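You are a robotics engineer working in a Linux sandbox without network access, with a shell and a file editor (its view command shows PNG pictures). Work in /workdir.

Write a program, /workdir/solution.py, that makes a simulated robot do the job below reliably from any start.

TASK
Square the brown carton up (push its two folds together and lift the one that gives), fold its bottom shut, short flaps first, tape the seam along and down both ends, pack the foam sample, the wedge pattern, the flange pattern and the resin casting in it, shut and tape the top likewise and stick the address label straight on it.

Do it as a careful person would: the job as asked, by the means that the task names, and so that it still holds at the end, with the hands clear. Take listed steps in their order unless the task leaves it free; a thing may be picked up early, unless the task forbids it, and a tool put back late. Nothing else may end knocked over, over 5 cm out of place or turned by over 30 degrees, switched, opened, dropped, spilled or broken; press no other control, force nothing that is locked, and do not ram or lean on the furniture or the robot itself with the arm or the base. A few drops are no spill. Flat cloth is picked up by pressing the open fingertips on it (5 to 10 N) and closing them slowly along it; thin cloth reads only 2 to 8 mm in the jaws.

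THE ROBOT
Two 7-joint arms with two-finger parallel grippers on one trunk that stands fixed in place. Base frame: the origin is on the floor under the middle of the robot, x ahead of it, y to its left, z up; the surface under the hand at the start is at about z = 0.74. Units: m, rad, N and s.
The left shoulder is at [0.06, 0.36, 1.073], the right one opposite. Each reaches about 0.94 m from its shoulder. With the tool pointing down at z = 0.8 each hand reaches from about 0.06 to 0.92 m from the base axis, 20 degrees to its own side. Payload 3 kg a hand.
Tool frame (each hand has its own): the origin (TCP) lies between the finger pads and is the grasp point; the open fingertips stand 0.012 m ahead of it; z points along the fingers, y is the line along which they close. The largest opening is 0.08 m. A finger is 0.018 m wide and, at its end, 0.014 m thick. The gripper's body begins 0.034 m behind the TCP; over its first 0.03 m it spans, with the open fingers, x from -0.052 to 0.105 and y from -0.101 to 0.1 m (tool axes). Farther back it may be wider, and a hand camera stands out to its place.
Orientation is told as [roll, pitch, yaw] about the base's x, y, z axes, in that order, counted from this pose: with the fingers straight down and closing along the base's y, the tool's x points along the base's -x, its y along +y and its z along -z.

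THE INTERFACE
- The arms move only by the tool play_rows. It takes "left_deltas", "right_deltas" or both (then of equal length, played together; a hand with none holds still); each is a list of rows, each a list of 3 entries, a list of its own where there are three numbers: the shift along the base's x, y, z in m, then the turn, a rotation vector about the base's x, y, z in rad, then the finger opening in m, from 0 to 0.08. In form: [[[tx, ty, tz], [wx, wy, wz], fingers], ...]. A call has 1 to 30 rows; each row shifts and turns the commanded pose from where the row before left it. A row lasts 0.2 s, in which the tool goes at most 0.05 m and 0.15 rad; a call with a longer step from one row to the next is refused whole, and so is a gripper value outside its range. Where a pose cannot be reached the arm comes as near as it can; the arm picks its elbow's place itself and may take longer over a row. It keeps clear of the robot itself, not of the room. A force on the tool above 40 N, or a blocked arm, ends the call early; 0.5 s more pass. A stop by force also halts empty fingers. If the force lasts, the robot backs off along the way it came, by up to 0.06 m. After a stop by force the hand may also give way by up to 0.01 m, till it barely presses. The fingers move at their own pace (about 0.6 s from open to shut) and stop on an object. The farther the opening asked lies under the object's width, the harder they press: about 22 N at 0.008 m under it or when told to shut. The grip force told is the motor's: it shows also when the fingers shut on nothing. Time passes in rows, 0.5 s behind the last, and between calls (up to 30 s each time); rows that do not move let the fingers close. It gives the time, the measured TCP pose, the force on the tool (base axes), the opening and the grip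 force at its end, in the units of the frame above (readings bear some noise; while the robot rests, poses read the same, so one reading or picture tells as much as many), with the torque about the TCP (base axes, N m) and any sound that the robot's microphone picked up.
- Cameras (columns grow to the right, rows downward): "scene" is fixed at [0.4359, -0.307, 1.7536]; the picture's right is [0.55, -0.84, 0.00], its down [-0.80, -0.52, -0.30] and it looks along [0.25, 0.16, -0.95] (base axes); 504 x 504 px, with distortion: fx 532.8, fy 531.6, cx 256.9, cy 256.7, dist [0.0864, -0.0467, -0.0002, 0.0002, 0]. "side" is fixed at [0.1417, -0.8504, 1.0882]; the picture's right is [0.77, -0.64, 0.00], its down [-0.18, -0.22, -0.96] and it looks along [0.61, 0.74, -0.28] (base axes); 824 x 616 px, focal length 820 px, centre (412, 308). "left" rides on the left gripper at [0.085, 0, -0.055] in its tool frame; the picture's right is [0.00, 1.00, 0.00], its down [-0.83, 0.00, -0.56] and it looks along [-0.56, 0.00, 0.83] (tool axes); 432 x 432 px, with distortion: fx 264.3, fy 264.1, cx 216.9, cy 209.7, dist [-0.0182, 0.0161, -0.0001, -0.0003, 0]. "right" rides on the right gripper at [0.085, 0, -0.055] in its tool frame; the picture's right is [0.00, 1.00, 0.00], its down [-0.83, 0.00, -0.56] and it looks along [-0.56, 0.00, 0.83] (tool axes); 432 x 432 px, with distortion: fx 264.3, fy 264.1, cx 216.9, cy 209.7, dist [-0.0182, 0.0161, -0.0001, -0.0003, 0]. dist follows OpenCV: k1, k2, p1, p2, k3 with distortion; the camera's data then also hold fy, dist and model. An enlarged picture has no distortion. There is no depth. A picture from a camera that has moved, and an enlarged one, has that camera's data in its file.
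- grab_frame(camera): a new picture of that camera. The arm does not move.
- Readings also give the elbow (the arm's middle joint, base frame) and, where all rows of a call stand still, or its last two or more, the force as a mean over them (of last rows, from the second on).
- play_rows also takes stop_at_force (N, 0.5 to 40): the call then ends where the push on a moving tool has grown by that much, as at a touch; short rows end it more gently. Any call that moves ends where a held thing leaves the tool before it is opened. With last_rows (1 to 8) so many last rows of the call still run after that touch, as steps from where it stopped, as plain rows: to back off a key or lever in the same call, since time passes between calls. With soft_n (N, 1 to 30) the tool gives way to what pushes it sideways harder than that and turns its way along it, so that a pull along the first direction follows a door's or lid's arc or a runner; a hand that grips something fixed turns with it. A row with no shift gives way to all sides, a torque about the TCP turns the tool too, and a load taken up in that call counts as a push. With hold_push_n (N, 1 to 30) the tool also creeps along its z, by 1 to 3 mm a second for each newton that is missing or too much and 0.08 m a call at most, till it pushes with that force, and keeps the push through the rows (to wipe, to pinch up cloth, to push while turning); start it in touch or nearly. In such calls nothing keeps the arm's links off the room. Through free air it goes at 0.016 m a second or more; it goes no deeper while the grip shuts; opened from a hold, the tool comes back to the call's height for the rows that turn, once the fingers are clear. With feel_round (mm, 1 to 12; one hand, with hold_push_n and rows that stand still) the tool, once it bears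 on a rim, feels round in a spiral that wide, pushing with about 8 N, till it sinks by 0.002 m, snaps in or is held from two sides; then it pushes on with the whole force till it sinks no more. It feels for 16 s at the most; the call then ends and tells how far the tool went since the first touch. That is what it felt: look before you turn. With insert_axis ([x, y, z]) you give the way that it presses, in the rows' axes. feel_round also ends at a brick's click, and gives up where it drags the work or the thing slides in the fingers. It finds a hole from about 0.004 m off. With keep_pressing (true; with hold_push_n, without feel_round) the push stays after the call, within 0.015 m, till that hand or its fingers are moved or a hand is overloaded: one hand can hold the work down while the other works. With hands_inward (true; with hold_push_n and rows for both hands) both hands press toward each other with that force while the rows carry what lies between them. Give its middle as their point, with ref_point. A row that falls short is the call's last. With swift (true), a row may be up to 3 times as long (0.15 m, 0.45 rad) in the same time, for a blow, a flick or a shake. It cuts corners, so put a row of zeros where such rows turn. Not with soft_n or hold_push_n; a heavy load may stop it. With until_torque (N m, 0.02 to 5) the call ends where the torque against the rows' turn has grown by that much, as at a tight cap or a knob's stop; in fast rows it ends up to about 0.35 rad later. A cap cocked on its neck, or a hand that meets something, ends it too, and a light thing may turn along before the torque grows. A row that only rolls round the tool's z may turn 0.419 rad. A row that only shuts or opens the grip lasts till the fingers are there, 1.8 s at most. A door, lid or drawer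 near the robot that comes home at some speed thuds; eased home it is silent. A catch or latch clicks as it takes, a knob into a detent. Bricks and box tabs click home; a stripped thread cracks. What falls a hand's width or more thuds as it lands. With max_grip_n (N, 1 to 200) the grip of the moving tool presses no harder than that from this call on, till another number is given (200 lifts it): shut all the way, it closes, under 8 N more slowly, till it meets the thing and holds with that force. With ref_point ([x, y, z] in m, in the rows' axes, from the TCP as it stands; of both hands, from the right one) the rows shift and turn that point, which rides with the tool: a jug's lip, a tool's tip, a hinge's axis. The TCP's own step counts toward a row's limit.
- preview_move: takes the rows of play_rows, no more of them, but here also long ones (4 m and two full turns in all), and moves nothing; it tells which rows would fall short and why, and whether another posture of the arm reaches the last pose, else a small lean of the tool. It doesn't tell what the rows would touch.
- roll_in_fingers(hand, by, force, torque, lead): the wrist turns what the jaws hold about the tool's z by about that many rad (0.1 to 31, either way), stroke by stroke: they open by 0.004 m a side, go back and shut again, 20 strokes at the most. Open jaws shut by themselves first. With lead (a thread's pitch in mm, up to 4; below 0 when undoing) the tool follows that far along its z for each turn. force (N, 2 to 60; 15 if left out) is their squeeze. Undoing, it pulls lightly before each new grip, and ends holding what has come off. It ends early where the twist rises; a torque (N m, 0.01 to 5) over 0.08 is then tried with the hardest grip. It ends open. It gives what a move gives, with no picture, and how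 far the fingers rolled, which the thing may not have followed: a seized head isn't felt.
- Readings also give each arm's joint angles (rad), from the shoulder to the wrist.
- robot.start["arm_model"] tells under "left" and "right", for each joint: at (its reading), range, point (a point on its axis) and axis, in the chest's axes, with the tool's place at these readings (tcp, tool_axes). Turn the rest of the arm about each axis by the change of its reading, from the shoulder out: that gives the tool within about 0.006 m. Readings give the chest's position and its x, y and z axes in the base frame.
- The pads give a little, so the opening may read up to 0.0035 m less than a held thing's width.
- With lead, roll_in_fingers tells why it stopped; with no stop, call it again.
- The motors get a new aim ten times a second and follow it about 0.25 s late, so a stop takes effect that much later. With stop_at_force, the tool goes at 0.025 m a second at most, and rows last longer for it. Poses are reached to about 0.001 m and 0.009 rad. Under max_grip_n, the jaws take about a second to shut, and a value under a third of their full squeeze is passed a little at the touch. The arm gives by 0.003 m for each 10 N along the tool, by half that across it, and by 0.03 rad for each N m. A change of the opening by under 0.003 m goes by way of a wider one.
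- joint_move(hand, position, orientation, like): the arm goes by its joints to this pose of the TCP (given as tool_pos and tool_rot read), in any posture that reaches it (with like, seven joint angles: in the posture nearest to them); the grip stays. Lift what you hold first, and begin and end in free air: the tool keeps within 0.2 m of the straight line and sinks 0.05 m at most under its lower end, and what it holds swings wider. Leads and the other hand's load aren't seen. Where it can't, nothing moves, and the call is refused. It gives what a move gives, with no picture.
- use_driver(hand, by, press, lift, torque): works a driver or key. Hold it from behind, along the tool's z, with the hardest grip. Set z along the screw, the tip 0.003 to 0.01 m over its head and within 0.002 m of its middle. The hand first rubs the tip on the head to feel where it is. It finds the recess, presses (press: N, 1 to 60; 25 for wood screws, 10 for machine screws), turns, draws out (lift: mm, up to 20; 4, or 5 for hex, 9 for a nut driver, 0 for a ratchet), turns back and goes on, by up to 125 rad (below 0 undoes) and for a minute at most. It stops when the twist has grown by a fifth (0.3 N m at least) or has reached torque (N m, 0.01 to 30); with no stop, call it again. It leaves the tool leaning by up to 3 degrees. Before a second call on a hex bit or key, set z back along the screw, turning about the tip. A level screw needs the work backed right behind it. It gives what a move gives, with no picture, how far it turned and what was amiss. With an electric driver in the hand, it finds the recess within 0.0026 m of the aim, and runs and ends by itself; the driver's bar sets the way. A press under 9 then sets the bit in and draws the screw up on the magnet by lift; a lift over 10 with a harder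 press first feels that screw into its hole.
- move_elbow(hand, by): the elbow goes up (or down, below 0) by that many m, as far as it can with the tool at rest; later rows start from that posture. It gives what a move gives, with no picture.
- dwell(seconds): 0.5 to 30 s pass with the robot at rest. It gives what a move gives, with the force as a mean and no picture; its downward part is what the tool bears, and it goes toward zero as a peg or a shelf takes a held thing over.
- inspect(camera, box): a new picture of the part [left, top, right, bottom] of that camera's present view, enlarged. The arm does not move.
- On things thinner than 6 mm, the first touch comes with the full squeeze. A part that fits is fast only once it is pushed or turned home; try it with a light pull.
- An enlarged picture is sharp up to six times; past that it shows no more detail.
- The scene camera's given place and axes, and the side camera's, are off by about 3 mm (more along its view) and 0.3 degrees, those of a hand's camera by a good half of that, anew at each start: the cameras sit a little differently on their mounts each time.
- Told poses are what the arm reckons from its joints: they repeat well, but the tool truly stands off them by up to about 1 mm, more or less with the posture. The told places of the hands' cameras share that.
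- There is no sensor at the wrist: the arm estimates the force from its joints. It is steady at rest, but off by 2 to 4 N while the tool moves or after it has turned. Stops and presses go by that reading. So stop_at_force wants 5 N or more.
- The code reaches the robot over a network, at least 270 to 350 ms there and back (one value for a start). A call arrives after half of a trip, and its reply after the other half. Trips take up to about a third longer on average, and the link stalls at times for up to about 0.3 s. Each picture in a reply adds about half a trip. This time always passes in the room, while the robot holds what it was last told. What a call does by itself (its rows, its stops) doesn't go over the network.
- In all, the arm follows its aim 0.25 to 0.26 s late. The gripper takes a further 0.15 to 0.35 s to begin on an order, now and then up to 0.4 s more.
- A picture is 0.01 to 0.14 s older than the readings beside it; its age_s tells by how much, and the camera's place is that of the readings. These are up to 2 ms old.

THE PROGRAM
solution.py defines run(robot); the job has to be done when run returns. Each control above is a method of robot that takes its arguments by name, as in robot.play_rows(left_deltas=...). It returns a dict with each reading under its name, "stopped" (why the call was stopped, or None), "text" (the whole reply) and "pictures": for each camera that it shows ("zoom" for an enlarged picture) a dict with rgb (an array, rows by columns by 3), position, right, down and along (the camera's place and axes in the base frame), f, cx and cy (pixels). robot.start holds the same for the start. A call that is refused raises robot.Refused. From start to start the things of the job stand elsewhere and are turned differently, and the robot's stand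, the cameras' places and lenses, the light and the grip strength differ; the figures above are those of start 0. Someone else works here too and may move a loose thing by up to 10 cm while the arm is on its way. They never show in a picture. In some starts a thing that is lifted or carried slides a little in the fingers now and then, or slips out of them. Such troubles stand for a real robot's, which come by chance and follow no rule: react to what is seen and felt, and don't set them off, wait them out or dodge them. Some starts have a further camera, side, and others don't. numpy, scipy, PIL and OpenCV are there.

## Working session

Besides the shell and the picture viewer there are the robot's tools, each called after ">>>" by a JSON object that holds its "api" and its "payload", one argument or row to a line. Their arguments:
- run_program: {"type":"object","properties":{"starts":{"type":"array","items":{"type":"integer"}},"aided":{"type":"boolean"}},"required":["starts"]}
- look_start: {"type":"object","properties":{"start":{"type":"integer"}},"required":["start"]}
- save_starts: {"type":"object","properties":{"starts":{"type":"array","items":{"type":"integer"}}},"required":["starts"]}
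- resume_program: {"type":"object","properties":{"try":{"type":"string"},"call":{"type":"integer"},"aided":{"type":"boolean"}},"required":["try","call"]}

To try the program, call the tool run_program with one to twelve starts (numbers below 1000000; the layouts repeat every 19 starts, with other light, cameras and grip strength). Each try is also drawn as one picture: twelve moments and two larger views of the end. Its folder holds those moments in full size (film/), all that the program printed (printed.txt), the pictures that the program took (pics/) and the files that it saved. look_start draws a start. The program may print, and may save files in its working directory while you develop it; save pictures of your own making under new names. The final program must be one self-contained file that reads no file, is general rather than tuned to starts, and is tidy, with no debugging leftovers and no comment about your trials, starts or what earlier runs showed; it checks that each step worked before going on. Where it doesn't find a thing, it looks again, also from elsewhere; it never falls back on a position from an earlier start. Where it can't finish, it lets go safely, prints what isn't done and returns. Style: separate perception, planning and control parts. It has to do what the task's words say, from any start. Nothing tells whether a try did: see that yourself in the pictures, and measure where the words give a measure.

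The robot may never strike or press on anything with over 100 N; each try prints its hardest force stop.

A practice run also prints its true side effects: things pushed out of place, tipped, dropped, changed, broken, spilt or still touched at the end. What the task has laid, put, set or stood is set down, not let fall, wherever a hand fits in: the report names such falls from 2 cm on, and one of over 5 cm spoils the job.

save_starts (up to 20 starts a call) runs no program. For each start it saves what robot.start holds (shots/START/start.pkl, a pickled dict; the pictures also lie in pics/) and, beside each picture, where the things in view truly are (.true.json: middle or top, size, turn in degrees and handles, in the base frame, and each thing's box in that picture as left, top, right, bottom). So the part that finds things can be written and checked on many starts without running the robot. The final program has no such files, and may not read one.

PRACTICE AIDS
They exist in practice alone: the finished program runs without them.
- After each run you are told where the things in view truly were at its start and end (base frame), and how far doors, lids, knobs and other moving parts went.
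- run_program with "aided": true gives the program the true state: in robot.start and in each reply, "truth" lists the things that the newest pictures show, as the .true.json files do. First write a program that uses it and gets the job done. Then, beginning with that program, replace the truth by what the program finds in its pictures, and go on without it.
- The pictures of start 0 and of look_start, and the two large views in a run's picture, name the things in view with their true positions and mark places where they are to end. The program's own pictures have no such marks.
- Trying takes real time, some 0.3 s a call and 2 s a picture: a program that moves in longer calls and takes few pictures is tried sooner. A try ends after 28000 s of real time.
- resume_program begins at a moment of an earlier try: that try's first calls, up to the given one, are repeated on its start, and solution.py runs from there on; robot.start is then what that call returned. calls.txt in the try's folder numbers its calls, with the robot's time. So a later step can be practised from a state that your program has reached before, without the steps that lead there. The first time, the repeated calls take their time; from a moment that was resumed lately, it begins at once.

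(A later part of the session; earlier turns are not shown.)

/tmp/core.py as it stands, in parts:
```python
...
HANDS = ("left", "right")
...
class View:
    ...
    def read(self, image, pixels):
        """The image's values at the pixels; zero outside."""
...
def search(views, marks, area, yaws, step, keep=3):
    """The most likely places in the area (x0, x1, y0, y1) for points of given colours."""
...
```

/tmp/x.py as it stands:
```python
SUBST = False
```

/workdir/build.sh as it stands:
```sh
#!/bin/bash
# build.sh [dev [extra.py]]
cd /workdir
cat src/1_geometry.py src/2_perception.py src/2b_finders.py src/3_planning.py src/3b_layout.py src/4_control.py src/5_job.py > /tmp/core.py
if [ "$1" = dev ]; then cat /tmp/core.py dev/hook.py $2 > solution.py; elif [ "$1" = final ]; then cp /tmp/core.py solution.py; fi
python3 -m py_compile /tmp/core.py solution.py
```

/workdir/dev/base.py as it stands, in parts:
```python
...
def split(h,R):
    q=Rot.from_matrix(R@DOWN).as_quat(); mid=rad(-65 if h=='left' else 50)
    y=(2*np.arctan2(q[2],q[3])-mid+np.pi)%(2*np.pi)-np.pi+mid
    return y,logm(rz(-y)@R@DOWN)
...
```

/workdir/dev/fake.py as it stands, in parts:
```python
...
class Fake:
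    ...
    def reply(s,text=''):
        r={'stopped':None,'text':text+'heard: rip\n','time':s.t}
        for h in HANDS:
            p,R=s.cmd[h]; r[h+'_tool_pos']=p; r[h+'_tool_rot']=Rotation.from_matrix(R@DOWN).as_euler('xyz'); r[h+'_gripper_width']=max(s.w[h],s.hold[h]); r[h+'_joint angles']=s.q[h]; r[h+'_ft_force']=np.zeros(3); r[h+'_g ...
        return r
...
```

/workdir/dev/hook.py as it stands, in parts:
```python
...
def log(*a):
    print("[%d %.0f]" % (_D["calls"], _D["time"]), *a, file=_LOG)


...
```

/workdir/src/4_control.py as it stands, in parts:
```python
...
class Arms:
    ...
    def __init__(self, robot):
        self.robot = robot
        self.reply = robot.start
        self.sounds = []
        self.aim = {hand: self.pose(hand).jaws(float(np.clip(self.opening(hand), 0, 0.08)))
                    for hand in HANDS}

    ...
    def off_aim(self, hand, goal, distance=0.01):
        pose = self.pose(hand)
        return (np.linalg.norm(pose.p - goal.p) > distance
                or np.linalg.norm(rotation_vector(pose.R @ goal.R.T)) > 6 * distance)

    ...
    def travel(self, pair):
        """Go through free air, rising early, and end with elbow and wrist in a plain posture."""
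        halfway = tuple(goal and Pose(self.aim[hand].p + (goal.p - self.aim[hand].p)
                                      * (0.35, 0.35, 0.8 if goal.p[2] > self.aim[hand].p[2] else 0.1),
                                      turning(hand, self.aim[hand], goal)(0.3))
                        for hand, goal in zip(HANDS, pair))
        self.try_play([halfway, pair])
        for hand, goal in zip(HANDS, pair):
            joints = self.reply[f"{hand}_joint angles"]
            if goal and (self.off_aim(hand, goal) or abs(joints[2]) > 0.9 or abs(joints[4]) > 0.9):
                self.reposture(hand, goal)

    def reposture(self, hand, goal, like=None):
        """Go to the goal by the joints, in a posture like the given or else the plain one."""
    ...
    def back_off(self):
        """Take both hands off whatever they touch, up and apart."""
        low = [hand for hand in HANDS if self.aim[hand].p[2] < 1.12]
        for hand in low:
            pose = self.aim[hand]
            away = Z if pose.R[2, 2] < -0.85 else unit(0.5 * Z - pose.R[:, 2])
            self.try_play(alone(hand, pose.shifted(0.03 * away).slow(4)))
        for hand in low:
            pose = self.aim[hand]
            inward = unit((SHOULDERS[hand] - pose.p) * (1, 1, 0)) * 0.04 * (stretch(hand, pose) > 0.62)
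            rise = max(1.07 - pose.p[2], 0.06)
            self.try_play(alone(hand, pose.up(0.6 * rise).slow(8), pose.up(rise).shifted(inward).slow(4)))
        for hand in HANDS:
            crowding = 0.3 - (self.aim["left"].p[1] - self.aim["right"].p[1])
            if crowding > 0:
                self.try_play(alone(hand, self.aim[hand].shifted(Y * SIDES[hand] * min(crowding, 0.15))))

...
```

```bash
cd /workdir && awk '/STEP 2 /,/STEP 3 /' runs/068_start99/log.txt | cut -c1-260; python3 - <<'E'
import re,glob,collections,numpy as np
rows=[]
for f in glob.glob('runs/06[68]_*/log.txt'):
    L=open(f).read().splitlines()
    for i,l in enumerate(L):
        if '/travel ' in l:
            for h,q in re.findall(r' ([lr])-?\d+,-?\d+,\d+ F\S+ w\d+ q(\S+)',l):
                q=[float(x) for x in q.split(',')]
                rows.append((h,max(abs(q[2]),abs(q[4])),l.split()[2]))
for h in 'lr':
    v=np.array([r[1] for r in rows if r[0]==h])
    print(h,len(v),collections.Counter(np.minimum(v,1.0).round(1)).most_common())
c=collections.Counter((r[0],r[2].split('/')[0]) for r in rows if 0.65<r[1]<=0.9)
print(c)
jm=collections.Counter()
for f in glob.glob('runs/06[68]_*/log.txt'):
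    for l in open(f):
        m=re.search(r'JM (\S+) (\w+) \S+ \[(.*)\]',l)
        if m and 'travel' in m.group(1):
            q=[float(x) for x in m.group(3).split()]
            jm[(m.group(2),max(abs(q[2]),abs(q[4])))]+=1
print(sorted(jm.items()))
E
grep -n "def squaring_strokes" -A48 src/3_planning.py
```

```text
[25 77] STEP 2 square the carton up
[26 81]   square_up/see_lying_carton/see_carton/travel 11  l520,-46,1072 F1,2,0 w80 q0.4,0.2,0.4,1.9,-0.0,1.0,-0.1 g0 r533,-348,1071 F5,1,-2 w80 q0.1,-0.3,-0.1,2.4,0.1,1.0,-1.0 g0
[28 81] SEE square_up/see_lying_carton 644,-192,-88.0 stage 0 [3.] score 0.99 cpu0.2
[28 81] PLAN_DRAG 605,-240,-92.0 cpu0.2
[29 85]   square_up 6  l641,-115,888 F1,-2,1 w0 q0.4,0.8,0.4,1.4,-0.2,0.9,-0.8 g19 r651,-430,894 F7,2,-1 w0 q-0.0,0.4,-0.1,2.0,0.2,0.8,-1.9 g20
[32 92]   square_up 23  l608,-163,858 F1,-1,0 w0 q0.5,0.9,0.4,1.3,-0.3,0.9,-0.7 g18 r598,-477,862 F6,2,0 w0 q-0.1,0.3,-0.1,2.2,0.3,0.6,-2.0 g20
[33 95]   square_up/see_lying_carton/see_carton/travel 9  l492,-84,1071 F0,3,-1 w80 q0.4,0.2,0.4,1.9,-0.1,1.0,-0.1 g0 r482,-388,1070 F4,1,-1 w80 q-0.1,-0.4,-0.0,2.5,0.1,1.0,-1.0 g0
[35 95] SEE square_up/see_lying_carton 606,-239,-91.7 stage 0 [3.] score 1.00 cpu0.2
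[36 99]   square_up 7  l610,-109,884 F1,-1,2 w50 q0.4,0.8,0.4,1.5,-0.2,0.9,-0.8 g0 r598,-514,894 F1,0,1 w18 q-0.2,0.3,-0.1,2.1,0.4,0.8,-0.6 g0
[39 103]   square_up 30  l609,-118,753 F2,-1,1 w50 q0.5,1.0,0.3,1.4,-0.3,0.7,-0.8 g0 r598,-503,763 F2,2,-1 w18 q-0.2,0.6,-0.0,2.1,0.5,0.6,-0.7 g0 STOP stopped in row 14 (left hand): the force on the tool passed its limit at 40 N (the readings are from after th
[40 105]   square_up/back_off 4  l609,-117,783 F1,-0,-1 w50 q0.4,0.9,0.3,1.4,-0.3,0.7,-0.8 g0
[41 106]   square_up/back_off 4  r598,-504,793 F1,1,-1 w18 q-0.2,0.5,-0.1,2.1,0.5,0.6,-0.7 g0
[42 110]   square_up/back_off 12  l579,-91,1070 F1,-1,-0 w50 q0.3,0.4,0.5,1.5,-0.1,1.2,-0.8 g0
[43 113]   square_up/back_off 12  r598,-503,1070 F1,0,0 w18 q-0.2,0.1,-0.1,2.0,0.3,1.2,-0.4 g0
[44 116]   square_up/see_lying_carton/see_carton/travel 8  l493,-84,1071 F-0,1,-1 w80 q0.4,0.2,0.4,1.9,-0.1,1.0,-0.1 g0 r482,-388,1071 F4,1,-1 w80 q-0.1,-0.4,-0.0,2.5,0.1,1.0,-1.0 g0
[46 116] SEE square_up/see_lying_carton 607,-237,-91.9 stage 0 [3.] score 1.00 cpu0.2
[47 119]   square_up 7  l611,-106,884 F0,-1,0 w50 q0.4,0.8,0.4,1.5,-0.3,0.9,-0.8 g0 r598,-512,896 F1,0,1 w18 q-0.2,0.3,-0.1,2.1,0.4,0.8,-0.6 g0
[50 124]   square_up 30  l612,-114,754 F-0,-1,2 w49 q0.4,1.0,0.3,1.4,-0.3,0.7,-0.7 g0 r598,-503,765 F2,1,2 w18 q-0.2,0.6,-0.1,2.1,0.5,0.6,-0.7 g0 STOP stopped in row 13 (left hand): the force on the tool passed its limit at 40 N (the readings are from after th
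[51 125]   square_up/back_off 4  l612,-113,783 F2,0,1 w50 q0.4,1.0,0.4,1.4,-0.3,0.7,-0.8 g0
[52 127]   square_up/back_off 4  r598,-504,794 F2,-1,-0 w18 q-0.2,0.5,-0.1,2.1,0.5,0.6,-0.7 g0
[53 130]   square_up/back_off 12  l582,-87,1069 F2,-2,0 w50 q0.3,0.4,0.5,1.5,-0.1,1.2,-0.8 g0
[54 134]   square_up/back_off 12  r598,-504,1070 F-0,1,1 w18 q-0.2,0.1,-0.1,2.0,0.3,1.2,-0.4 g0
[55 136]   square_up/see_lying_carton/see_carton/travel 8  l494,-81,1071 F1,3,1 w80 q0.4,0.2,0.4,1.9,-0.1,1.0,-0.1 g0 r483,-386,1070 F4,2,-0 w80 q-0.0,-0.4,-0.0,2.5,0.1,1.0,-1.0 g0
[57 136] SEE square_up/see_lying_carton 607,-236,-92.2 stage 0 [3.] score 1.00 cpu0.2
[58 140]   square_up 7  l612,-106,883 F2,-1,1 w50 q0.4,0.8,0.4,1.5,-0.3,0.9,-0.8 g0 r597,-511,893 F0,-1,2 w18 q-0.2,0.3,-0.1,2.1,0.4,0.8,-0.6 g0
[61 148]   square_up 30  l613,-112,755 F3,3,-3 w50 q0.2,1.1,0.6,1.6,-0.2,0.4,-1.0 g0 r600,-432,887 F-1,-4,4 w18 q-0.1,0.3,-0.1,2.2,0.4,0.7,-0.5 g2
[62 155]   square_up 30  l616,23,896 F2,-1,-0 w50 q-0.3,0.7,0.8,2.0,-0.1,0.5,-1.1 g0 r604,-343,916 F0,1,13 w18 q-0.0,0.2,-0.0,2.2,0.4,0.7,-0.3 g2
[63 158]   square_up 10  l617,23,896 F2,-0,-1 w50 q-0.3,0.7,0.8,2.0,-0.1,0.5,-1.1 g0 r599,-440,931 F1,-0,-2 w18 q-0.1,0.2,-0.1,2.2,0.4,0.8,-0.4 g0
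[64 160]   square_up/see_lying_carton/see_carton/travel 9  l494,-80,1072 F1,1,-1 w80 q0.0,0.2,0.8,1.9,-0.2,1.0,-0.0 g0 r482,-383,1071 F5,1,-2 w80 q-0.0,-0.4,-0.1,2.5,0.1,1.0,-1.0 g0
[66 160] SEE square_up/see_lying_carton 607,-239,-92.1 stage 0 [66.] score 0.96 cpu0.2
[66 160] STEP 3 stand the carton bottom up
l 628 [(np.float64(0.1), 184), (np.float64(0.2), 81), (np.float64(0.4), 65), (np.float64(1.0), 64), (np.float64(0.3), 60), (np.float64(0.8), 42), (np.float64(0.6), 40), (np.float64(0.5), 35), (np.float64(0.7), 24), (np.float64(0.0), 20), (np.float64(0.9), 13)]
r 771 [(np.float64(0.1), 161), (np.float64(0.3), 108), (np.float64(0.4), 93), (np.float64(0.7), 81), (np.float64(0.2), 79), (np.float64(0.5), 78), (np.float64(0.6), 76), (np.float64(0.0), 33), (np.float64(1.0), 24), (np.float64(0.8), 22), (np.float64(0.9), 16)]
Counter({('r', 'flare'): 34, ('r', 'pack'): 26, ('r', 'fold_flaps'): 23, ('l', 'press_label'): 17, ('l', 'square_up'): 13, ('l', 'turn_upright'): 12, ('l', 'stand_up'): 10, ('l', 'tape'): 9, ('r', 'press_label'): 9, ('l', 'pack'): 9, ('r', 'turn_upright'): 8, ('r', 'stick_label'): 7, ('r', 'tape'): 6, ('r', 'put_gun_back'): 6, ('l', 'stick_label'): 3, ('l', 'flare'): 3, ('l', 'fold_flaps'): 3})
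[(('left', 0.0), 16), (('left', 0.1), 37), (('left', 0.2), 7), (('left', 0.3), 3), (('left', 0.6), 1), (('left', 1.0), 3), (('left', 2.1), 2), (('left', 2.4), 1), (('right', 0.0), 11), (('right', 0.1), 10)]
138:def squaring_strokes(start=2.0, tip=0.0045, firm=0.0065):
139-    """Squeeze the folds together and lift the right one, then bend the walls past square.
140-
141-    The right fingers bear down on their fold by firm, so that the carton does not slide.
142-    """
143-    def stop(lean, squeeze):
144-        point = vec(squeeze - LENGTH / 2, 0, 0.001 + 0.018 * sin(lean))
145-        return fingertip(point, tipped(X, lean), 0.05)
146-
147-    def fold(angle, squeeze=0.0, press=0.0):
148-        point = vec(LENGTH / 2 + WIDTH * cos(angle) - squeeze, 0, tip + WIDTH * sin(angle) - press)
149-        return fingertip(point, tipped(-X, 15, -Y), 0.018, (0, -0.009, 0.012))
150-
151-    def press(angle):
152-        return np.interp(angle, (30, 60, 80, 105, 130), (0, firm / 2, firm, firm, firm / 2))
153-
154-    def lifting(angle):
155-        return (stop(np.interp(angle, (25, 55), (5, 25)),
156-                     np.interp(angle, (10, 30, 50, 70, 90), (0.009, 0.004, 0.002, -0.002, -0.016))),
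157-                fold(angle, np.interp(angle, (10, 30, 70, 90), (0.009, 0.004, 0.001, 0)), press(angle)))
158-
159-    apart = stop(5, -0.011), fold(start, -0.011)
160-    angles = [a for a in (3, 4, 6, 8, 11, 14, 17, 20, *range(25, 91, 5)) if a > start]
161-    lift = [raised(apart, 0.045), slow(raised(apart, 0.01), 4), slow(apart, 3),
162-            slow((stop(5, 0), fold(start)), 2), slow(lifting(start), 3)] + list(map(lifting, angles))
163-    aside = lift[-1][0]
164-    bend = alone("left", aside.shifted(vec(-0.03, 0, 0.01)), aside.shifted(vec(-0.12, 0, 0.14)))
165-    bend += alone("right", *[fold(a, 0, press(a)) for a in np.linspace(94, 132, 9)],
166-                  *[fold(a, 0, press(a) * (a > 75)) for a in np.linspace(132, 68, 13)],
167-                  fold(64).shifted(vec(0.004, 0, 0.008)).slow(3),
168-                  fold(64).shifted(vec(0.03, 0, 0.03)).slow(3))
169-    return [raised(apart, 0.13)], lift, bend
170-
171-
172-class Turn(NamedTuple):
173-    """A turn of the carton about its length, clamped between the hands by its end walls."""
174-    before: float                # heights of its middle
175-    after: float
176-    grip: tuple                  # from its middle, away from the robot and up
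177-    roll: float                  # of the hands at first, away from the robot
178-    sweep: float
179-
180-
181-STAND_UP = Turn(SIDE, STILTS, (-0.012, 0.012), -45, 90)
182-SHIFT = Turn(STILTS, STILTS, (0.0, 0.0), 0, 0)
183-LAY_DOWN = Turn(STILTS, SIDE, (0.0, 0.015), 55, -90)
184-SET_UPRIGHT = Turn(SIDE, SHUT + 0.001, (0.012, 0.02), 58, -90)
185-
186-
```

```bash
cd /workdir && python3 - <<'E'
p='src/4_control.py'
s=open(p).read()
def sub(a,b):
    global s
    assert s.count(a)==1,a
    s=s.replace(a,b)
sub('''        self.sounds = []
        self.aim = {''','''        self.sounds = []
        self.upset = set()           # hands that have had to back off, and so start afresh from the plain posture
        self.aim = {''')
sub('''            joints = self.reply[f"{hand}_joint angles"]
            if goal and (self.off_aim(hand, goal) or abs(joints[2]) > 0.9 or abs(joints[4]) > 0.9):
                self.reposture(hand, goal)
''','''            if goal:
                joints = self.reply[f"{hand}_joint angles"]
                limit = 0.3 if hand in self.upset else 0.75
                self.upset.discard(hand)
                if self.off_aim(hand, goal) or max(abs(joints[2]), abs(joints[4])) > limit:
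                    self.reposture(hand, goal)
''')
sub('''        low = [hand for hand in HANDS if self.aim[hand].p[2] < 1.12]
''','''        low = [hand for hand in HANDS if self.aim[hand].p[2] < 1.12]
        self.upset.update(low)
''')
open(p,'w').write(s)
E
./build.sh dev /tmp/x.py; python3 dev/fake.py n 3 2>&1 | tail -5 | cut -c1-300
```

```text
All done.
3 t686 calls 182 cpu 17 S 0.605,-0.240,-92 M 0.560,-0.210,-97 False W 0.580,-0.120,-107 L 0.575,-0.150,-100 {'feeder:make_rooml': 0.005} {'parked': 'lll', 'grasp foam samplemake_room/park/pick': np.float64(0.001)}
```

>>> {"api": "run_program", "payload": {
  "starts": [119,120,121,122,123,124,125,126,127,128,129,130]
}}

```text
start 119: the program ran to its end; ended at 850 s after 303 calls; force stops 0; side effects: none; picture: runs/069_start119/film.png
truly, at the start (base frame, m): brown carton middle [0.485, -0.348, 0.742], turned -88.0 degrees; foam sample middle [0.446, -0.087, 0.755], turned 122.0 degrees; brown carton inside top [0.443, -0.35, 0.823], turned -88.0 degrees; wedge pattern middle [0.425, 0.083, 0.753], turned 77.0 degrees; flange pattern middle [0.553, 0.13, 0.755], turned -100.0 degrees; resin casting middle [0.587, -0.048, 0.757], turned 71.0 degrees; address label middle [0.675, 0.038, 0.815], turned -87.0 degrees; brown carton left wall middle [0.484, -0.318, 0.748], turned to 2.0 degrees (shut 90.0, open 0.0); brown carton left top flap middle [0.569, -0.315, 0.748], turned to 0.0 degrees (shut 90.0, open 0.0); brown carton front top flap middle [0.574, -0.345, 0.742], turned to 0.0 degrees (shut 90.0, open 0.0); brown carton left bottom flap middle [0.399, -0.321, 0.748], turned to 0.0 degrees (shut 90.0, open 0.0); brown carton front bottom flap middle [0.397, -0.352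, 0.742], turned to 0.0 degrees (shut 90.0, open 0.0); brown carton back wall middle [0.491, -0.508, 0.751], turned to 178.0 degrees (shut 90.0, open 0.0); brown carton back top flap middle [0.58, -0.505, 0.751], turned to 0.0 degrees (shut 90.0, open 0.0); brown carton back bottom flap middle [0.403, -0.511, 0.751], turned to 0.0 degrees (shut 90.0, open 0.0); brown carton right wall middle [0.493, -0.538, 0.745], turned to 2.0 degrees (shut 90.0, open 0.0)
truly, at the end (base frame, m): brown carton middle [0.581, -0.176, 0.79], turned -100.0 degrees; foam sample middle [0.504, -0.078, 0.762], turned 169.0 degrees; brown carton inside top [0.501, -0.161, 0.748], turned -100.0 degrees; wedge pattern middle [0.485, -0.231, 0.76], turned 23.0 degrees; flange pattern middle [0.476, -0.184, 0.762], turned -109.0 degrees; resin casting middle [0.487, -0.137, 0.763], turned -10.0 degrees; address label middle [0.464, -0.13, 0.84], turned 170.0 degrees; brown carton right top flap middle [0.488, -0.231, 0.834], turned to 89.9 degrees (shut 90.0, open 0.0); brown carton left top flap middle [0.514, -0.091, 0.834], turned to 89.9 degrees (shut 90.0, open 0.0); brown carton back top flap middle [0.46, -0.154, 0.838], turned to 90.2 degrees (shut 90.0, open 0.0); brown carton right wall middle [0.48, -0.271, 0.79], turned to 89.6 degrees (shut 90.0, open 0.0); brown carton left wall middle [0.521, -0.051, 0.79], turned to 89.6 degrees (shut 90.0, open 0.0); brown carton front top flap middle [0.541, -0.168, 0.838], turned to 90.2 degrees (shut 90.0, open 0.0); brown carton back wall middle [0.42, -0.147, 0.79], turned to 90.4 degrees (shut 90.0, open 0.0); brown carton right bottom flap middle [0.488, -0.231, 0.745], turned to 89.7 degrees (shut 90.0, open 0.0); brown carton left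 bottom flap middle [0.514, -0.091, 0.745], turned to 89.7 degrees (shut 90.0, open 0.0)
truly, parts that move: brown carton left wall turns from 90 (shut) to 0 (open) degrees: 2 at the start, 2 to 90.3 on the way, 89.6 at the end; brown carton left top flap turns from 90 (shut) to 0 (open) degrees: 0 at the start, -0.3 to 111.3 on the way, 89.9 at the end; brown carton front top flap turns from 90 (shut) to 0 (open) degrees: 0 at the start, -35.4 to 90.3 on the way, 90.2 at the end; brown carton left bottom flap turns from 90 (shut) to 0 (open) degrees: 0 at the start, 0 to 118.2 on the way, 89.7 at the end; brown carton front bottom flap turns from 90 (shut) to 0 (open) degrees: 0 at the start, 0 to 90.3 on the way, 90 at the end; brown carton back wall turns from 90 (shut) to 0 (open) degrees: 178 at the start, 89.7 to 178 on the way, 90.4 at the end; brown carton back top flap turns from 90 (shut) to 0 (open) degrees: 0 at the start, -51.4 to 90.3 on the way, 90.2 at the end; brown carton back bottom flap turns from 90 (shut) to 0 (open) degrees: 0 at the start, -0.5 to 90.3 on the way, 90 at the end
All done.

start 120: the program ran to its end; ended at 830 s after 300 calls; force stops 0; side effects: none; picture: runs/069_start120/film.png
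truly, at the start (base frame, m): brown carton middle [0.549, -0.25, 0.742], turned -64.0 degrees; foam sample middle [0.522, 0.171, 0.755], turned 31.0 degrees; brown carton inside top [0.511, -0.269, 0.823], turned -64.0 degrees; wedge pattern middle [0.499, 0.021, 0.753], turned 85.0 degrees; flange pattern middle [0.459, -0.069, 0.755], turned -179.0 degrees; resin casting middle [0.405, 0.018, 0.757], turned -61.0 degrees; address label middle [0.739, -0.031, 0.815], turned -112.0 degrees; brown carton back bottom flap middle [0.54, -0.433, 0.751], turned to 0.0 degrees (shut 90.0, open 0.0); brown carton front bottom flap middle [0.469, -0.29, 0.742], turned to 0.0 degrees (shut 90.0, open 0.0); brown carton left bottom flap middle [0.459, -0.261, 0.748], turned to 0.0 degrees (shut 90.0, open 0.0); brown carton back wall middle [0.62, -0.393, 0.751], turned to 178.0 degrees (shut 90.0, open 0.0); brown carton right bottom flap middle [0.557, -0.458, 0.745], turned to -0.0 degrees (shut 90.0, open 0.0); brown carton left wall middle [0.535, -0.223, 0.748], turned to 2.0 degrees (shut 90.0, open 0.0); brown carton right wall middle [0.633, -0.42, 0.745], turned to 2.0 degrees (shut 90.0, open 0.0); brown carton back top flap middle [0.699, -0.354, 0.751], turned to 0.0 degrees (shut 90.0, open 0.0); brown carton left top flap middle [0.611, -0.185, 0.748], turned to 0.0 degrees (shut 90.0, open 0.0)
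truly, at the end (base frame, m): brown carton middle [0.642, -0.191, 0.79], turned -100.0 degrees; foam sample middle [0.563, -0.095, 0.762], turned -12.0 degrees; brown carton inside top [0.562, -0.176, 0.748], turned -100.0 degrees; wedge pattern middle [0.541, -0.245, 0.76], turned 20.0 degrees; flange pattern middle [0.536, -0.202, 0.762], turned 152.0 degrees; resin casting middle [0.549, -0.151, 0.763], turned -10.0 degrees; address label middle [0.525, -0.145, 0.84], turned 170.0 degrees; brown carton right top flap middle [0.548, -0.248, 0.834], turned to 89.9 degrees (shut 90.0, open 0.0); brown carton left top flap middle [0.575, -0.108, 0.834], turned to 89.9 degrees (shut 90.0, open 0.0); brown carton back top flap middle [0.52, -0.172, 0.838], turned to 90.2 degrees (shut 90.0, open 0.0); brown carton right wall middle [0.541, -0.288, 0.79], turned to 88.9 degrees (shut 90.0, open 0.0); brown carton left wall middle [0.581, -0.068, 0.79], turned to 88.9 degrees (shut 90.0, open 0.0); brown carton front top flap middle [0.602, -0.184, 0.838], turned to 90.2 degrees (shut 90.0, open 0.0); brown carton back wall middle [0.48, -0.164, 0.79], turned to 91.1 degrees (shut 90.0, open 0.0); brown carton right bottom flap middle [0.548, -0.248, 0.745], turned to 89.7 degrees (shut 90.0, open 0.0); brown carton left bottom flap middle [0.575, -0.108, 0.745], turned to 89.7 degrees (shut 90.0, open 0.0)
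truly, parts that move: brown carton back bottom flap turns from 90 (shut) to 0 (open) degrees: 0 at the start, -0.4 to 90.3 on the way, 90 at the end; brown carton front bottom flap turns from 90 (shut) to 0 (open) degrees: 0 at the start, 0 to 90.3 on the way, 90 at the end; brown carton left bottom flap turns from 90 (shut) to 0 (open) degrees: 0 at the start, 0 to 118.3 on the way, 89.7 at the end; brown carton back wall turns from 90 (shut) to 0 (open) degrees: 178 at the start, 90 to 178 on the way, 91.1 at the end; brown carton right bottom flap turns from 90 (shut) to 0 (open) degrees: -0 at the start, -0 to 115.8 on the way, 89.7 at the end; brown carton left wall turns from 90 (shut) to 0 (open) degrees: 2 at the start, 2 to 90 on the way, 88.9 at the end; brown carton right wall turns from 90 (shut) to 0 (open) degrees: 2 at the start, 2 to 90 on the way, 88.9 at the end; brown carton back top flap turns from 90 (shut) to 0 (open) degrees: 0 at the start, -47.3 to 90.3 on the way, 90.2 at the end
All done.

start 121: the program ran to its end; ended at 786 s after 290 calls; force stops 0; side effects: none; picture: runs/069_start121/film.png
truly, at the start (base frame, m): foam sample middle [0.58, 0.17, 0.755], turned -175.0 degrees; brown carton inside top [0.655, -0.18, 0.823], turned -89.0 degrees; wedge pattern middle [0.756, 0.189, 0.753], turned -46.0 degrees; flange pattern middle [0.609, -0.014, 0.755], turned -12.0 degrees; resin casting middle [0.638, 0.085, 0.757], turned 122.0 degrees; address label middle [0.832, 0.046, 0.815], turned -108.0 degrees; brown carton back bottom flap middle [0.61, -0.341, 0.751], turned to 0.0 degrees (shut 90.0, open 0.0); brown carton front bottom flap middle [0.609, -0.181, 0.742], turned to 0.0 degrees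 (shut 90.0, open 0.0); brown carton left bottom flap middle [0.612, -0.151, 0.748], turned to 0.0 degrees (shut 90.0, open 0.0); brown carton right bottom flap middle [0.614, -0.371, 0.745], turned to -0.0 degrees (shut 90.0, open 0.0); brown carton back wall middle [0.699, -0.34, 0.751], turned to 178.0 degrees (shut 90.0, open 0.0); brown carton left wall middle [0.697, -0.15, 0.748], turned to 2.0 degrees (shut 90.0, open 0.0); brown carton right wall middle [0.699, -0.37, 0.745], turned to 2.0 degrees (shut 90.0, open 0.0); brown carton back top flap middle [0.788, -0.339, 0.751], turned to 0.0 degrees (shut 90.0, open 0.0); brown carton left top flap middle [0.782, -0.149, 0.748], turned to 0.0 degrees (shut 90.0, open 0.0); brown carton front top flap middle [0.786, -0.179, 0.742], turned to 0.0 degrees (shut 90.0, open 0.0)
truly, at the end (base frame, m): brown carton middle [0.664, -0.145, 0.79], turned -105.0 degrees; foam sample middle [0.598, -0.039, 0.762], turned 163.0 degrees; brown carton inside top [0.586, -0.124, 0.748], turned -105.0 degrees; wedge pattern middle [0.53, -0.192, 0.76], turned 157.0 degrees; flange pattern middle [0.559, -0.144, 0.761], turned -59.0 degrees; resin casting middle [0.575, -0.098, 0.763], turned -16.0 degrees; address label middle [0.551, -0.088, 0.84], turned 165.0 degrees; brown carton right top flap middle [0.566, -0.193, 0.834], turned to 89.9 degrees (shut 90.0, open 0.0); brown carton left top flap middle [0.605, -0.056, 0.834], turned to 89.9 degrees (shut 90.0, open 0.0); brown carton back top flap middle [0.545, -0.114, 0.838], turned to 90.1 degrees (shut 90.0, open 0.0); brown carton right wall middle [0.556, -0.232, 0.79], turned to 89.4 degrees (shut 90.0, open 0.0); brown carton left wall middle [0.615, -0.016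, 0.79], turned to 89.4 degrees (shut 90.0, open 0.0); brown carton front top flap middle [0.625, -0.134, 0.838], turned to 90.2 degrees (shut 90.0, open 0.0); brown carton back wall middle [0.506, -0.103, 0.79], turned to 90.6 degrees (shut 90.0, open 0.0); brown carton right bottom flap middle [0.566, -0.193, 0.745], turned to 89.7 degrees (shut 90.0, open 0.0); brown carton left bottom flap middle [0.605, -0.056, 0.745], turned to 89.7 degrees (shut 90.0, open 0.0)
truly, parts that move: brown carton back bottom flap turns from 90 (shut) to 0 (open) degrees: 0 at the start, -0.5 to 90.3 on the way, 90 at the end; brown carton front bottom flap turns from 90 (shut) to 0 (open) degrees: 0 at the start, 0 to 90.3 on the way, 90 at the end; brown carton left bottom flap turns from 90 (shut) to 0 (open) degrees: 0 at the start, 0 to 117.1 on the way, 89.7 at the end; brown carton right bottom flap turns from 90 (shut) to 0 (open) degrees: -0 at the start, -0 to 115.3 on the way, 89.7 at the end; brown carton back wall turns from 90 (shut) to 0 (open) degrees: 178 at the start, 88.8 to 178 on the way, 90.6 at the end; brown carton left wall turns from 90 (shut) to 0 (open) degrees: 2 at the start, 2 to 91.2 on the way, 89.4 at the end; brown carton right wall turns from 90 (shut) to 0 (open) degrees: 2 at the start, 2 to 91.2 on the way, 89.4 at the end; brown carton back top flap turns from 90 (shut) to 0 (open) degrees: 0 at the start, -50.8 to 90.3 on the way, 90.1 at the end
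All done.

start 122: the program ran to its end; ended at 781 s after 278 calls; force stops 0; side effects: none; picture: runs/069_start122/film.png
truly, at the start (base frame, m): brown carton middle [0.735, -0.179, 0.742], turned -102.0 degrees; foam sample middle [0.744, 0.281, 0.755], turned 26.0 degrees; brown carton inside top [0.694, -0.169, 0.823], turned -102.0 degrees; wedge pattern middle [0.736, -0.001, 0.753], turned 145.0 degrees; flange pattern middle [0.635, 0.093, 0.755], turned 73.0 degrees; resin casting middle [0.738, 0.11, 0.757], turned -134.0 degrees; address label middle [0.894, 0.089, 0.815], turned -112.0 degrees; brown carton back bottom flap middle [0.614, -0.315, 0.751], turned to 0.0 degrees (shut 90.0, open 0.0); brown carton front bottom flap middle [0.648, -0.159, 0.742], turned to 0.0 degrees (shut 90.0, open 0.0); brown carton left bottom flap middle [0.659, -0.131, 0.748], turned to 0.0 degrees (shut 90.0, open 0.0); brown carton right bottom flap middle [0.611, -0.346, 0.745], turned to -0.0 degrees (shut 90.0, open 0.0); brown carton back wall middle [0.701, -0.335, 0.751], turned to 178.0 degrees (shut 90.0, open 0.0); brown carton left wall middle [0.742, -0.149, 0.748], turned to 2.0 degrees (shut 90.0, open 0.0); brown carton back top flap middle [0.787, -0.354, 0.751], turned to 0.0 degrees (shut 90.0, open 0.0); brown carton left top flap middle [0.824, -0.167, 0.748], turned to 0.0 degrees (shut 90.0, open 0.0); brown carton front top flap middle [0.822, -0.198, 0.742], turned to 0.0 degrees (shut 90.0, open 0.0)
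truly, at the end (base frame, m): brown carton middle [0.686, -0.15, 0.79], turned -107.0 degrees; foam sample middle [0.623, -0.044, 0.762], turned -19.0 degrees; brown carton inside top [0.608, -0.126, 0.748], turned -107.0 degrees; wedge pattern middle [0.554, -0.196, 0.76], turned 162.0 degrees; flange pattern middle [0.58, -0.148, 0.762], turned 27.0 degrees; resin casting middle [0.598, -0.102, 0.763], turned 163.0 degrees; address label middle [0.575, -0.09, 0.84], turned 164.0 degrees; brown carton right top flap middle [0.587, -0.195, 0.834], turned to 89.9 degrees (shut 90.0, open 0.0); brown carton left top flap middle [0.629, -0.059, 0.834], turned to 89.9 degrees (shut 90.0, open 0.0); brown carton back top flap middle [0.569, -0.115, 0.838], turned to 90.2 degrees (shut 90.0, open 0.0); brown carton right wall middle [0.575, -0.233, 0.79], turned to 89.5 degrees (shut 90.0, open 0.0); brown carton left wall middle [0.641, -0.02, 0.79], turned to 89.5 degrees (shut 90.0, open 0.0); brown carton front top flap middle [0.648, -0.138, 0.838], turned to 90.2 degrees (shut 90.0, open 0.0); brown carton back wall middle [0.53, -0.103, 0.79], turned to 90.5 degrees (shut 90.0, open 0.0); brown carton right bottom flap middle [0.587, -0.195, 0.745], turned to 89.7 degrees (shut 90.0, open 0.0); brown carton left bottom flap middle [0.629, -0.059, 0.745], turned to 89.7 degrees (shut 90.0, open 0.0)
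truly, parts that move: brown carton back bottom flap turns from 90 (shut) to 0 (open) degrees: 0 at the start, -0.5 to 90.3 on the way, 90 at the end; brown carton front bottom flap turns from 90 (shut) to 0 (open) degrees: 0 at the start, 0 to 90.3 on the way, 90 at the end; brown carton left bottom flap turns from 90 (shut) to 0 (open) degrees: 0 at the start, 0 to 116.2 on the way, 89.7 at the end; brown carton right bottom flap turns from 90 (shut) to 0 (open) degrees: -0 at the start, -0 to 118.2 on the way, 89.7 at the end; brown carton back wall turns from 90 (shut) to 0 (open) degrees: 178 at the start, 89.4 to 178 on the way, 90.5 at the end; brown carton left wall turns from 90 (shut) to 0 (open) degrees: 2 at the start, 2 to 90.6 on the way, 89.5 at the end; brown carton back top flap turns from 90 (shut) to 0 (open) degrees: 0 at the start, -51.1 to 90.3 on the way, 90.2 at the end; brown carton left top flap turns from 90 (shut) to 0 (open) degrees: 0 at the start, 0 to 109 on the way, 89.9 at the end
All done.

start 123: the program ran to its end; ended at 823 s after 302 calls; force stops 0; side effects: none; picture: runs/069_start123/film.png
truly, at the start (base frame, m): brown carton middle [0.62, -0.256, 0.742], turned -110.0 degrees; foam sample middle [0.598, 0.046, 0.755], turned -85.0 degrees; brown carton inside top [0.58, -0.242, 0.823], turned -110.0 degrees; wedge pattern middle [0.682, 0.179, 0.753], turned 58.0 degrees; flange pattern middle [0.506, 0.059, 0.755], turned 170.0 degrees; resin casting middle [0.402, 0.1, 0.757], turned 73.0 degrees; address label middle [0.705, 0.04, 0.815], turned -90.0 degrees; brown carton back bottom flap middle [0.482, -0.376, 0.751], turned to 0.0 degrees (shut 90.0, open 0.0); label feeder middle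 [0.731, 0.04, 0.777], turned -90.0 degrees; brown carton right bottom flap middle [0.476, -0.406, 0.745], turned to -0.0 degrees (shut 90.0, open 0.0); brown carton front bottom flap middle [0.536, -0.226, 0.742], turned to 0.0 degrees (shut 90.0, open 0.0); brown carton left bottom flap middle [0.55, -0.199, 0.748], turned to 0.0 degrees (shut 90.0, open 0.0); brown carton back wall middle [0.566, -0.406, 0.751], turned to 178.0 degrees (shut 90.0, open 0.0); brown carton left wall middle [0.63, -0.228, 0.748], turned to 2.0 degrees (shut 90.0, open 0.0); brown carton back top flap middle [0.65, -0.436, 0.751], turned to 0.0 degrees (shut 90.0, open 0.0); brown carton front top flap middle [0.704, -0.286, 0.742], turned to 0.0 degrees (shut 90.0, open 0.0)
truly, at the end (base frame, m): brown carton middle [0.627, -0.177, 0.79], turned -100.0 degrees; foam sample middle [0.55, -0.079, 0.762], turned 170.0 degrees; brown carton inside top [0.546, -0.162, 0.748], turned -100.0 degrees; wedge pattern middle [0.525, -0.233, 0.76], turned 17.0 degrees; flange pattern middle [0.519, -0.194, 0.762], turned 125.0 degrees; resin casting middle [0.532, -0.14, 0.763], turned -10.0 degrees; address label middle [0.511, -0.131, 0.84], turned 171.0 degrees; brown carton right top flap middle [0.533, -0.233, 0.834], turned to 89.9 degrees (shut 90.0, open 0.0); brown carton left top flap middle [0.559, -0.093, 0.834], turned to 89.9 degrees (shut 90.0, open 0.0); brown carton back top flap middle [0.505, -0.156, 0.838], turned to 90.2 degrees (shut 90.0, open 0.0); brown carton right wall middle [0.526, -0.273, 0.79], turned to 89.6 degrees (shut 90.0, open 0.0); brown carton left wall middle [0.566, -0.053, 0.79], turned to 89.6 degrees (shut 90.0, open 0.0); brown carton front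 top flap middle [0.586, -0.17, 0.838], turned to 90.2 degrees (shut 90.0, open 0.0); brown carton back wall middle [0.465, -0.149, 0.79], turned to 90.4 degrees (shut 90.0, open 0.0); brown carton right bottom flap middle [0.533, -0.233, 0.745], turned to 89.7 degrees (shut 90.0, open 0.0); brown carton left bottom flap middle [0.559, -0.093, 0.745], turned to 89.7 degrees (shut 90.0, open 0.0)
truly, parts that move: brown carton back bottom flap turns from 90 (shut) to 0 (open) degrees: 0 at the start, -0.7 to 90.3 on the way, 90 at the end; brown carton right bottom flap turns from 90 (shut) to 0 (open) degrees: -0 at the start, -0 to 114.9 on the way, 89.7 at the end; brown carton front bottom flap turns from 90 (shut) to 0 (open) degrees: 0 at the start, 0 to 90.3 on the way, 90 at the end; brown carton left bottom flap turns from 90 (shut) to 0 (open) degrees: 0 at the start, 0 to 118.2 on the way, 89.7 at the end; brown carton back wall turns from 90 (shut) to 0 (open) degrees: 178 at the start, 89.6 to 178 on the way, 90.4 at the end; brown carton left wall turns from 90 (shut) to 0 (open) degrees: 2 at the start, 2 to 90.4 on the way, 89.6 at the end; brown carton back top flap turns from 90 (shut) to 0 (open) degrees: 0 at the start, -48.8 to 90.3 on the way, 90.2 at the end; brown carton front top flap turns from 90 (shut) to 0 (open) degrees: 0 at the start, -38.5 to 90.3 on the way, 90.2 at the end
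All done.

start 124: the program ran to its end; ended at 798 s after 284 calls; force stops 0; side effects: none; picture: runs/069_start124/film.png
truly, at the start (base frame, m): brown carton middle [0.693, -0.219, 0.742], turned -98.0 degrees; foam sample middle [0.825, -0.072, 0.755], turned 148.0 degrees; brown carton inside top [0.651, -0.213, 0.823], turned -98.0 degrees; wedge pattern middle [0.658, 0.228, 0.753], turned 134.0 degrees; flange pattern middle [0.791, 0.065, 0.755], turned 145.0 degrees; resin casting middle [0.632, -0.018, 0.757], turned 147.0 degrees; address label middle [0.885, 0.073, 0.815], turned -94.0 degrees; brown carton back bottom flap middle [0.582, -0.365, 0.751], turned to 0.0 degrees (shut 90.0, open 0.0); brown carton right bottom flap middle [0.581, -0.395, 0.745], turned to -0.0 degrees (shut 90.0, open 0.0); brown carton front bottom flap middle [0.605, -0.207, 0.742], turned to 0.0 degrees (shut 90.0, open 0.0); brown carton back wall middle [0.669, -0.378, 0.751], turned to 178.0 degrees (shut 90.0, open 0.0); brown carton left bottom flap middle [0.613, -0.177, 0.748], turned to 0.0 degrees (shut 90.0, open 0.0); brown carton left wall middle [0.697, -0.19, 0.748], turned to 2.0 degrees (shut 90.0, open 0.0); brown carton back top flap middle [0.757, -0.391, 0.751], turned to 0.0 degrees (shut 90.0, open 0.0)
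truly, at the end (base frame, m): brown carton middle [0.689, -0.15, 0.79], turned -106.0 degrees; foam sample middle [0.624, -0.048, 0.762], turned -23.0 degrees; brown carton inside top [0.611, -0.127, 0.748], turned -106.0 degrees; wedge pattern middle [0.586, -0.195, 0.76], turned 20.0 degrees; flange pattern middle [0.585, -0.156, 0.762], turned 129.0 degrees; resin casting middle [0.598, -0.103, 0.763], turned -16.0 degrees; address label middle [0.577, -0.094, 0.84], turned 165.0 degrees; brown carton right top flap middle [0.59, -0.196, 0.834], turned to 89.9 degrees (shut 90.0, open 0.0); brown carton left top flap middle [0.631, -0.06, 0.834], turned to 89.9 degrees (shut 90.0, open 0.0); brown carton back top flap middle [0.571, -0.118, 0.838], turned to 90.2 degrees (shut 90.0, open 0.0); brown carton right wall middle [0.579, -0.236, 0.79], turned to 89.0 degrees (shut 90.0, open 0.0); brown carton left wall middle [0.642, -0.021, 0.79], turned to 89.0 degrees (shut 90.0, open 0.0); brown carton front top flap middle [0.65, -0.138, 0.838], turned to 90.2 degrees (shut 90.0, open 0.0); brown carton back wall middle [0.532, -0.106, 0.79], turned to 91.0 degrees (shut 90.0, open 0.0); brown carton right bottom flap middle [0.59, -0.196, 0.745], turned to 89.7 degrees (shut 90.0, open 0.0); brown carton left bottom flap middle [0.631, -0.06, 0.745], turned to 89.7 degrees (shut 90.0, open 0.0)
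truly, parts that move: brown carton back bottom flap turns from 90 (shut) to 0 (open) degrees: 0 at the start, 0 to 90.3 on the way, 90 at the end; brown carton right bottom flap turns from 90 (shut) to 0 (open) degrees: -0 at the start, -0 to 118.2 on the way, 89.7 at the end; brown carton front bottom flap turns from 90 (shut) to 0 (open) degrees: 0 at the start, 0 to 90.3 on the way, 90 at the end; brown carton back wall turns from 90 (shut) to 0 (open) degrees: 178 at the start, 88.9 to 178 on the way, 91 at the end; brown carton left bottom flap turns from 90 (shut) to 0 (open) degrees: 0 at the start, 0 to 114.4 on the way, 89.7 at the end; brown carton left wall turns from 90 (shut) to 0 (open) degrees: 2 at the start, 2 to 91.1 on the way, 89 at the end; brown carton back top flap turns from 90 (shut) to 0 (open) degrees: 0 at the start, -48.8 to 90.3 on the way, 90.2 at the end; brown carton left top flap turns from 90 (shut) to 0 (open) degrees: 0 at the start, -0.2 to 108.4 on the way, 89.9 at the end
All done.

start 125: the program ran to its end; ended at 819 s after 295 calls; force stops 0; side effects: none; picture: runs/069_start125/film.png
truly, at the start (base frame, m): brown carton middle [0.607, -0.253, 0.742], turned -24.0 degrees; foam sample middle [0.693, -0.075, 0.755], turned -178.0 degrees; brown carton inside top [0.59, -0.291, 0.823], turned -24.0 degrees; wedge pattern middle [0.723, 0.096, 0.753], turned 31.0 degrees; flange pattern middle [0.594, -0.051, 0.755], turned 168.0 degrees; resin casting middle [0.556, 0.074, 0.757], turned 2.0 degrees; address label middle [0.836, -0.044, 0.815], turned -80.0 degrees; brown carton left bottom flap middle [0.545, -0.318, 0.748], turned to 0.0 degrees (shut 90.0, open 0.0); brown carton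 left wall middle [0.58, -0.241, 0.748], turned to 2.0 degrees (shut 90.0, open 0.0); brown carton front bottom flap middle [0.571, -0.334, 0.742], turned to 0.0 degrees (shut 90.0, open 0.0); brown carton left top flap middle [0.614, -0.163, 0.748], turned to 0.0 degrees (shut 90.0, open 0.0); brown carton front top flap middle [0.643, -0.172, 0.742], turned to 0.0 degrees (shut 90.0, open 0.0); brown carton back bottom flap middle [0.717, -0.399, 0.751], turned to 0.0 degrees (shut 90.0, open 0.0); brown carton back wall middle [0.753, -0.318, 0.751], turned to 178.0 degrees (shut 90.0, open 0.0); label feeder middle [0.862, -0.039, 0.777], turned -80.0 degrees; brown carton right bottom flap middle [0.746, -0.407, 0.745], turned to -0.0 degrees (shut 90.0, open 0.0)
truly, at the end (base frame, m): brown carton middle [0.656, -0.269, 0.79], turned -101.0 degrees; foam sample middle [0.583, -0.17, 0.762], turned 165.0 degrees; brown carton inside top [0.576, -0.253, 0.748], turned -101.0 degrees; wedge pattern middle [0.554, -0.321, 0.76], turned 15.0 degrees; flange pattern middle [0.549, -0.276, 0.762], turned 125.0 degrees; resin casting middle [0.563, -0.229, 0.763], turned -12.0 degrees; address label middle [0.542, -0.221, 0.84], turned 170.0 degrees; brown carton right top flap middle [0.562, -0.324, 0.834], turned to 89.9 degrees (shut 90.0, open 0.0); brown carton left top flap middle [0.59, -0.184, 0.834], turned to 89.9 degrees (shut 90.0, open 0.0); brown carton back top flap middle [0.535, -0.247, 0.838], turned to 90.2 degrees (shut 90.0, open 0.0); brown carton right wall middle [0.554, -0.364, 0.79], turned to 89.4 degrees (shut 90.0, open 0.0); brown carton left wall middle [0.597, -0.144, 0.79], turned to 89.4 degrees (shut 90.0, open 0.0); brown carton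 front top flap middle [0.617, -0.261, 0.838], turned to 90.2 degrees (shut 90.0, open 0.0); brown carton back wall middle [0.496, -0.239, 0.79], turned to 90.6 degrees (shut 90.0, open 0.0); brown carton right bottom flap middle [0.562, -0.324, 0.745], turned to 89.7 degrees (shut 90.0, open 0.0); brown carton left bottom flap middle [0.59, -0.184, 0.745], turned to 89.7 degrees (shut 90.0, open 0.0)
truly, parts that move: brown carton left bottom flap turns from 90 (shut) to 0 (open) degrees: 0 at the start, 0 to 114.7 on the way, 89.7 at the end; brown carton left wall turns from 90 (shut) to 0 (open) degrees: 2 at the start, 2 to 91.1 on the way, 89.4 at the end; brown carton front bottom flap turns from 90 (shut) to 0 (open) degrees: 0 at the start, 0 to 90.3 on the way, 90 at the end; brown carton left top flap turns from 90 (shut) to 0 (open) degrees: 0 at the start, -0.5 to 111.4 on the way, 89.9 at the end; brown carton front top flap turns from 90 (shut) to 0 (open) degrees: 0 at the start, -37.5 to 90.3 on the way, 90.2 at the end; brown carton back bottom flap turns from 90 (shut) to 0 (open) degrees: 0 at the start, 0 to 90.3 on the way, 90 at the end; brown carton back wall turns from 90 (shut) to 0 (open) degrees: 178 at the start, 88.9 to 178 on the way, 90.6 at the end; brown carton right bottom flap turns from 90 (shut) to 0 (open) degrees: -0 at the start, -0.1 to 118 on the way, 89.7 at the end
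All done.

start 126: the program ran to its end; ended at 818 s after 306 calls; force stops 0; side effects: none; picture: runs/069_start126/film.png
truly, at the start (base frame, m): brown carton middle [0.565, -0.318, 0.742], turned 26.0 degrees; foam sample middle [0.658, -0.001, 0.755], turned 74.0 degrees; brown carton inside top [0.583, -0.356, 0.823], turned 26.0 degrees; wedge pattern middle [0.485, 0.174, 0.753], turned 133.0 degrees; flange pattern middle [0.587, 0.132, 0.755], turned 5.0 degrees; resin casting middle [0.459, 0.036, 0.757], turned -157.0 degrees; address label middle [0.777, 0.043, 0.815], turned -62.0 degrees; brown carton left wall middle [0.538, -0.331, 0.748], turned to 2.0 degrees (shut 90.0, open 0.0); brown carton left bottom flap middle [0.575, -0.407, 0.748], turned to 0.0 degrees (shut 90.0, open 0.0); brown carton left top flap middle [0.5, -0.255, 0.748], turned to 0.0 degrees (shut 90.0, open 0.0); brown carton front bottom flap middle [0.604, -0.397, 0.742], turned to 0.0 degrees (shut 90.0, open 0.0); brown carton front top flap middle [0.525, -0.238, 0.742], turned to 0.0 degrees (shut 90.0, open 0.0); brown carton back top flap middle [0.669, -0.167, 0.751], turned to 0.0 degrees (shut 90.0, open 0.0); label feeder middle [0.8, 0.055, 0.777], turned -62.0 degrees; brown carton right top flap middle [0.698, -0.158, 0.745], turned to -0.0 degrees (shut 90.0, open 0.0); brown carton back wall middle [0.708, -0.247, 0.751], turned to 178.0 degrees (shut 90.0, open 0.0)
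truly, at the end (base frame, m): brown carton middle [0.671, -0.253, 0.79], turned -101.0 degrees; foam sample middle [0.594, -0.159, 0.762], turned -11.0 degrees; brown carton inside top [0.591, -0.238, 0.748], turned -101.0 degrees; wedge pattern middle [0.574, -0.305, 0.76], turned 29.0 degrees; flange pattern middle [0.563, -0.261, 0.762], turned -38.0 degrees; resin casting middle [0.578, -0.213, 0.763], turned 169.0 degrees; address label middle [0.554, -0.205, 0.84], turned 171.0 degrees; brown carton right top flap middle [0.577, -0.308, 0.834], turned to 89.9 degrees (shut 90.0, open 0.0); brown carton left top flap middle [0.604, -0.168, 0.834], turned to 89.9 degrees (shut 90.0, open 0.0); brown carton back top flap middle [0.55, -0.23, 0.838], turned to 90.2 degrees (shut 90.0, open 0.0); brown carton right wall middle [0.569, -0.348, 0.79], turned to 89.8 degrees (shut 90.0, open 0.0); brown carton left wall middle [0.611, -0.128, 0.79], turned to 89.8 degrees (shut 90.0, open 0.0); brown carton front top flap middle [0.631, -0.245, 0.838], turned to 90.2 degrees (shut 90.0, open 0.0); brown carton back wall middle [0.51, -0.223, 0.79], turned to 90.2 degrees (shut 90.0, open 0.0); brown carton right bottom flap middle [0.577, -0.308, 0.745], turned to 89.7 degrees (shut 90.0, open 0.0); brown carton left bottom flap middle [0.604, -0.168, 0.745], turned to 89.7 degrees (shut 90.0, open 0.0)
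truly, parts that move: brown carton left wall turns from 90 (shut) to 0 (open) degrees: 2 at the start, 2 to 90.1 on the way, 89.8 at the end; brown carton left bottom flap turns from 90 (shut) to 0 (open) degrees: 0 at the start, 0 to 115.9 on the way, 89.7 at the end; brown carton left top flap turns from 90 (shut) to 0 (open) degrees: 0 at the start, -0.4 to 113.4 on the way, 89.9 at the end; brown carton front bottom flap turns from 90 (shut) to 0 (open) degrees: 0 at the start, 0 to 90.3 on the way, 90 at the end; brown carton front top flap turns from 90 (shut) to 0 (open) degrees: 0 at the start, -28.6 to 90.3 on the way, 90.2 at the end; brown carton back top flap turns from 90 (shut) to 0 (open) degrees: 0 at the start, -45.8 to 90.3 on the way, 90.2 at the end; brown carton right top flap turns from 90 (shut) to 0 (open) degrees: -0 at the start, -0.1 to 113.3 on the way, 89.9 at the end; brown carton back wall turns from 90 (shut) to 0 (open) degrees: 178 at the start, 89.9 to 178 on the way, 90.2 at the end
All done.

start 127: the program ran to its end; ended at 818 s after 296 calls; force stops 0; side effects: none; picture: runs/069_start127/film.png
truly, at the start (base frame, m): brown carton middle [0.688, -0.291, 0.742], turned -70.0 degrees; foam sample middle [0.554, -0.09, 0.755], turned 134.0 degrees; brown carton inside top [0.648, -0.305, 0.823], turned -70.0 degrees; wedge pattern middle [0.642, 0.123, 0.753], turned -179.0 degrees; flange pattern middle [0.468, 0.024, 0.755], turned -71.0 degrees; resin casting middle [0.572, 0.027, 0.757], turned 155.0 degrees; address label middle [0.763, -0.005, 0.815], turned -127.0 degrees; brown carton left bottom flap middle [0.598, -0.291, 0.748], turned to 0.0 degrees (shut 90.0, open 0.0); brown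 carton front bottom flap middle [0.604, -0.321, 0.742], turned to 0.0 degrees (shut 90.0, open 0.0); brown carton left wall middle [0.678, -0.262, 0.748], turned to 2.0 degrees (shut 90.0, open 0.0); brown carton back bottom flap middle [0.659, -0.471, 0.751], turned to 0.0 degrees (shut 90.0, open 0.0); label feeder middle [0.783, -0.02, 0.777], turned -127.0 degrees; brown carton right bottom flap middle [0.673, -0.498, 0.745], turned to -0.0 degrees (shut 90.0, open 0.0); brown carton left top flap middle [0.758, -0.234, 0.748], turned to 0.0 degrees (shut 90.0, open 0.0); brown carton back wall middle [0.742, -0.441, 0.751], turned to 178.0 degrees (shut 90.0, open 0.0); brown carton front top flap middle [0.772, -0.261, 0.742], turned to 0.0 degrees (shut 90.0, open 0.0)
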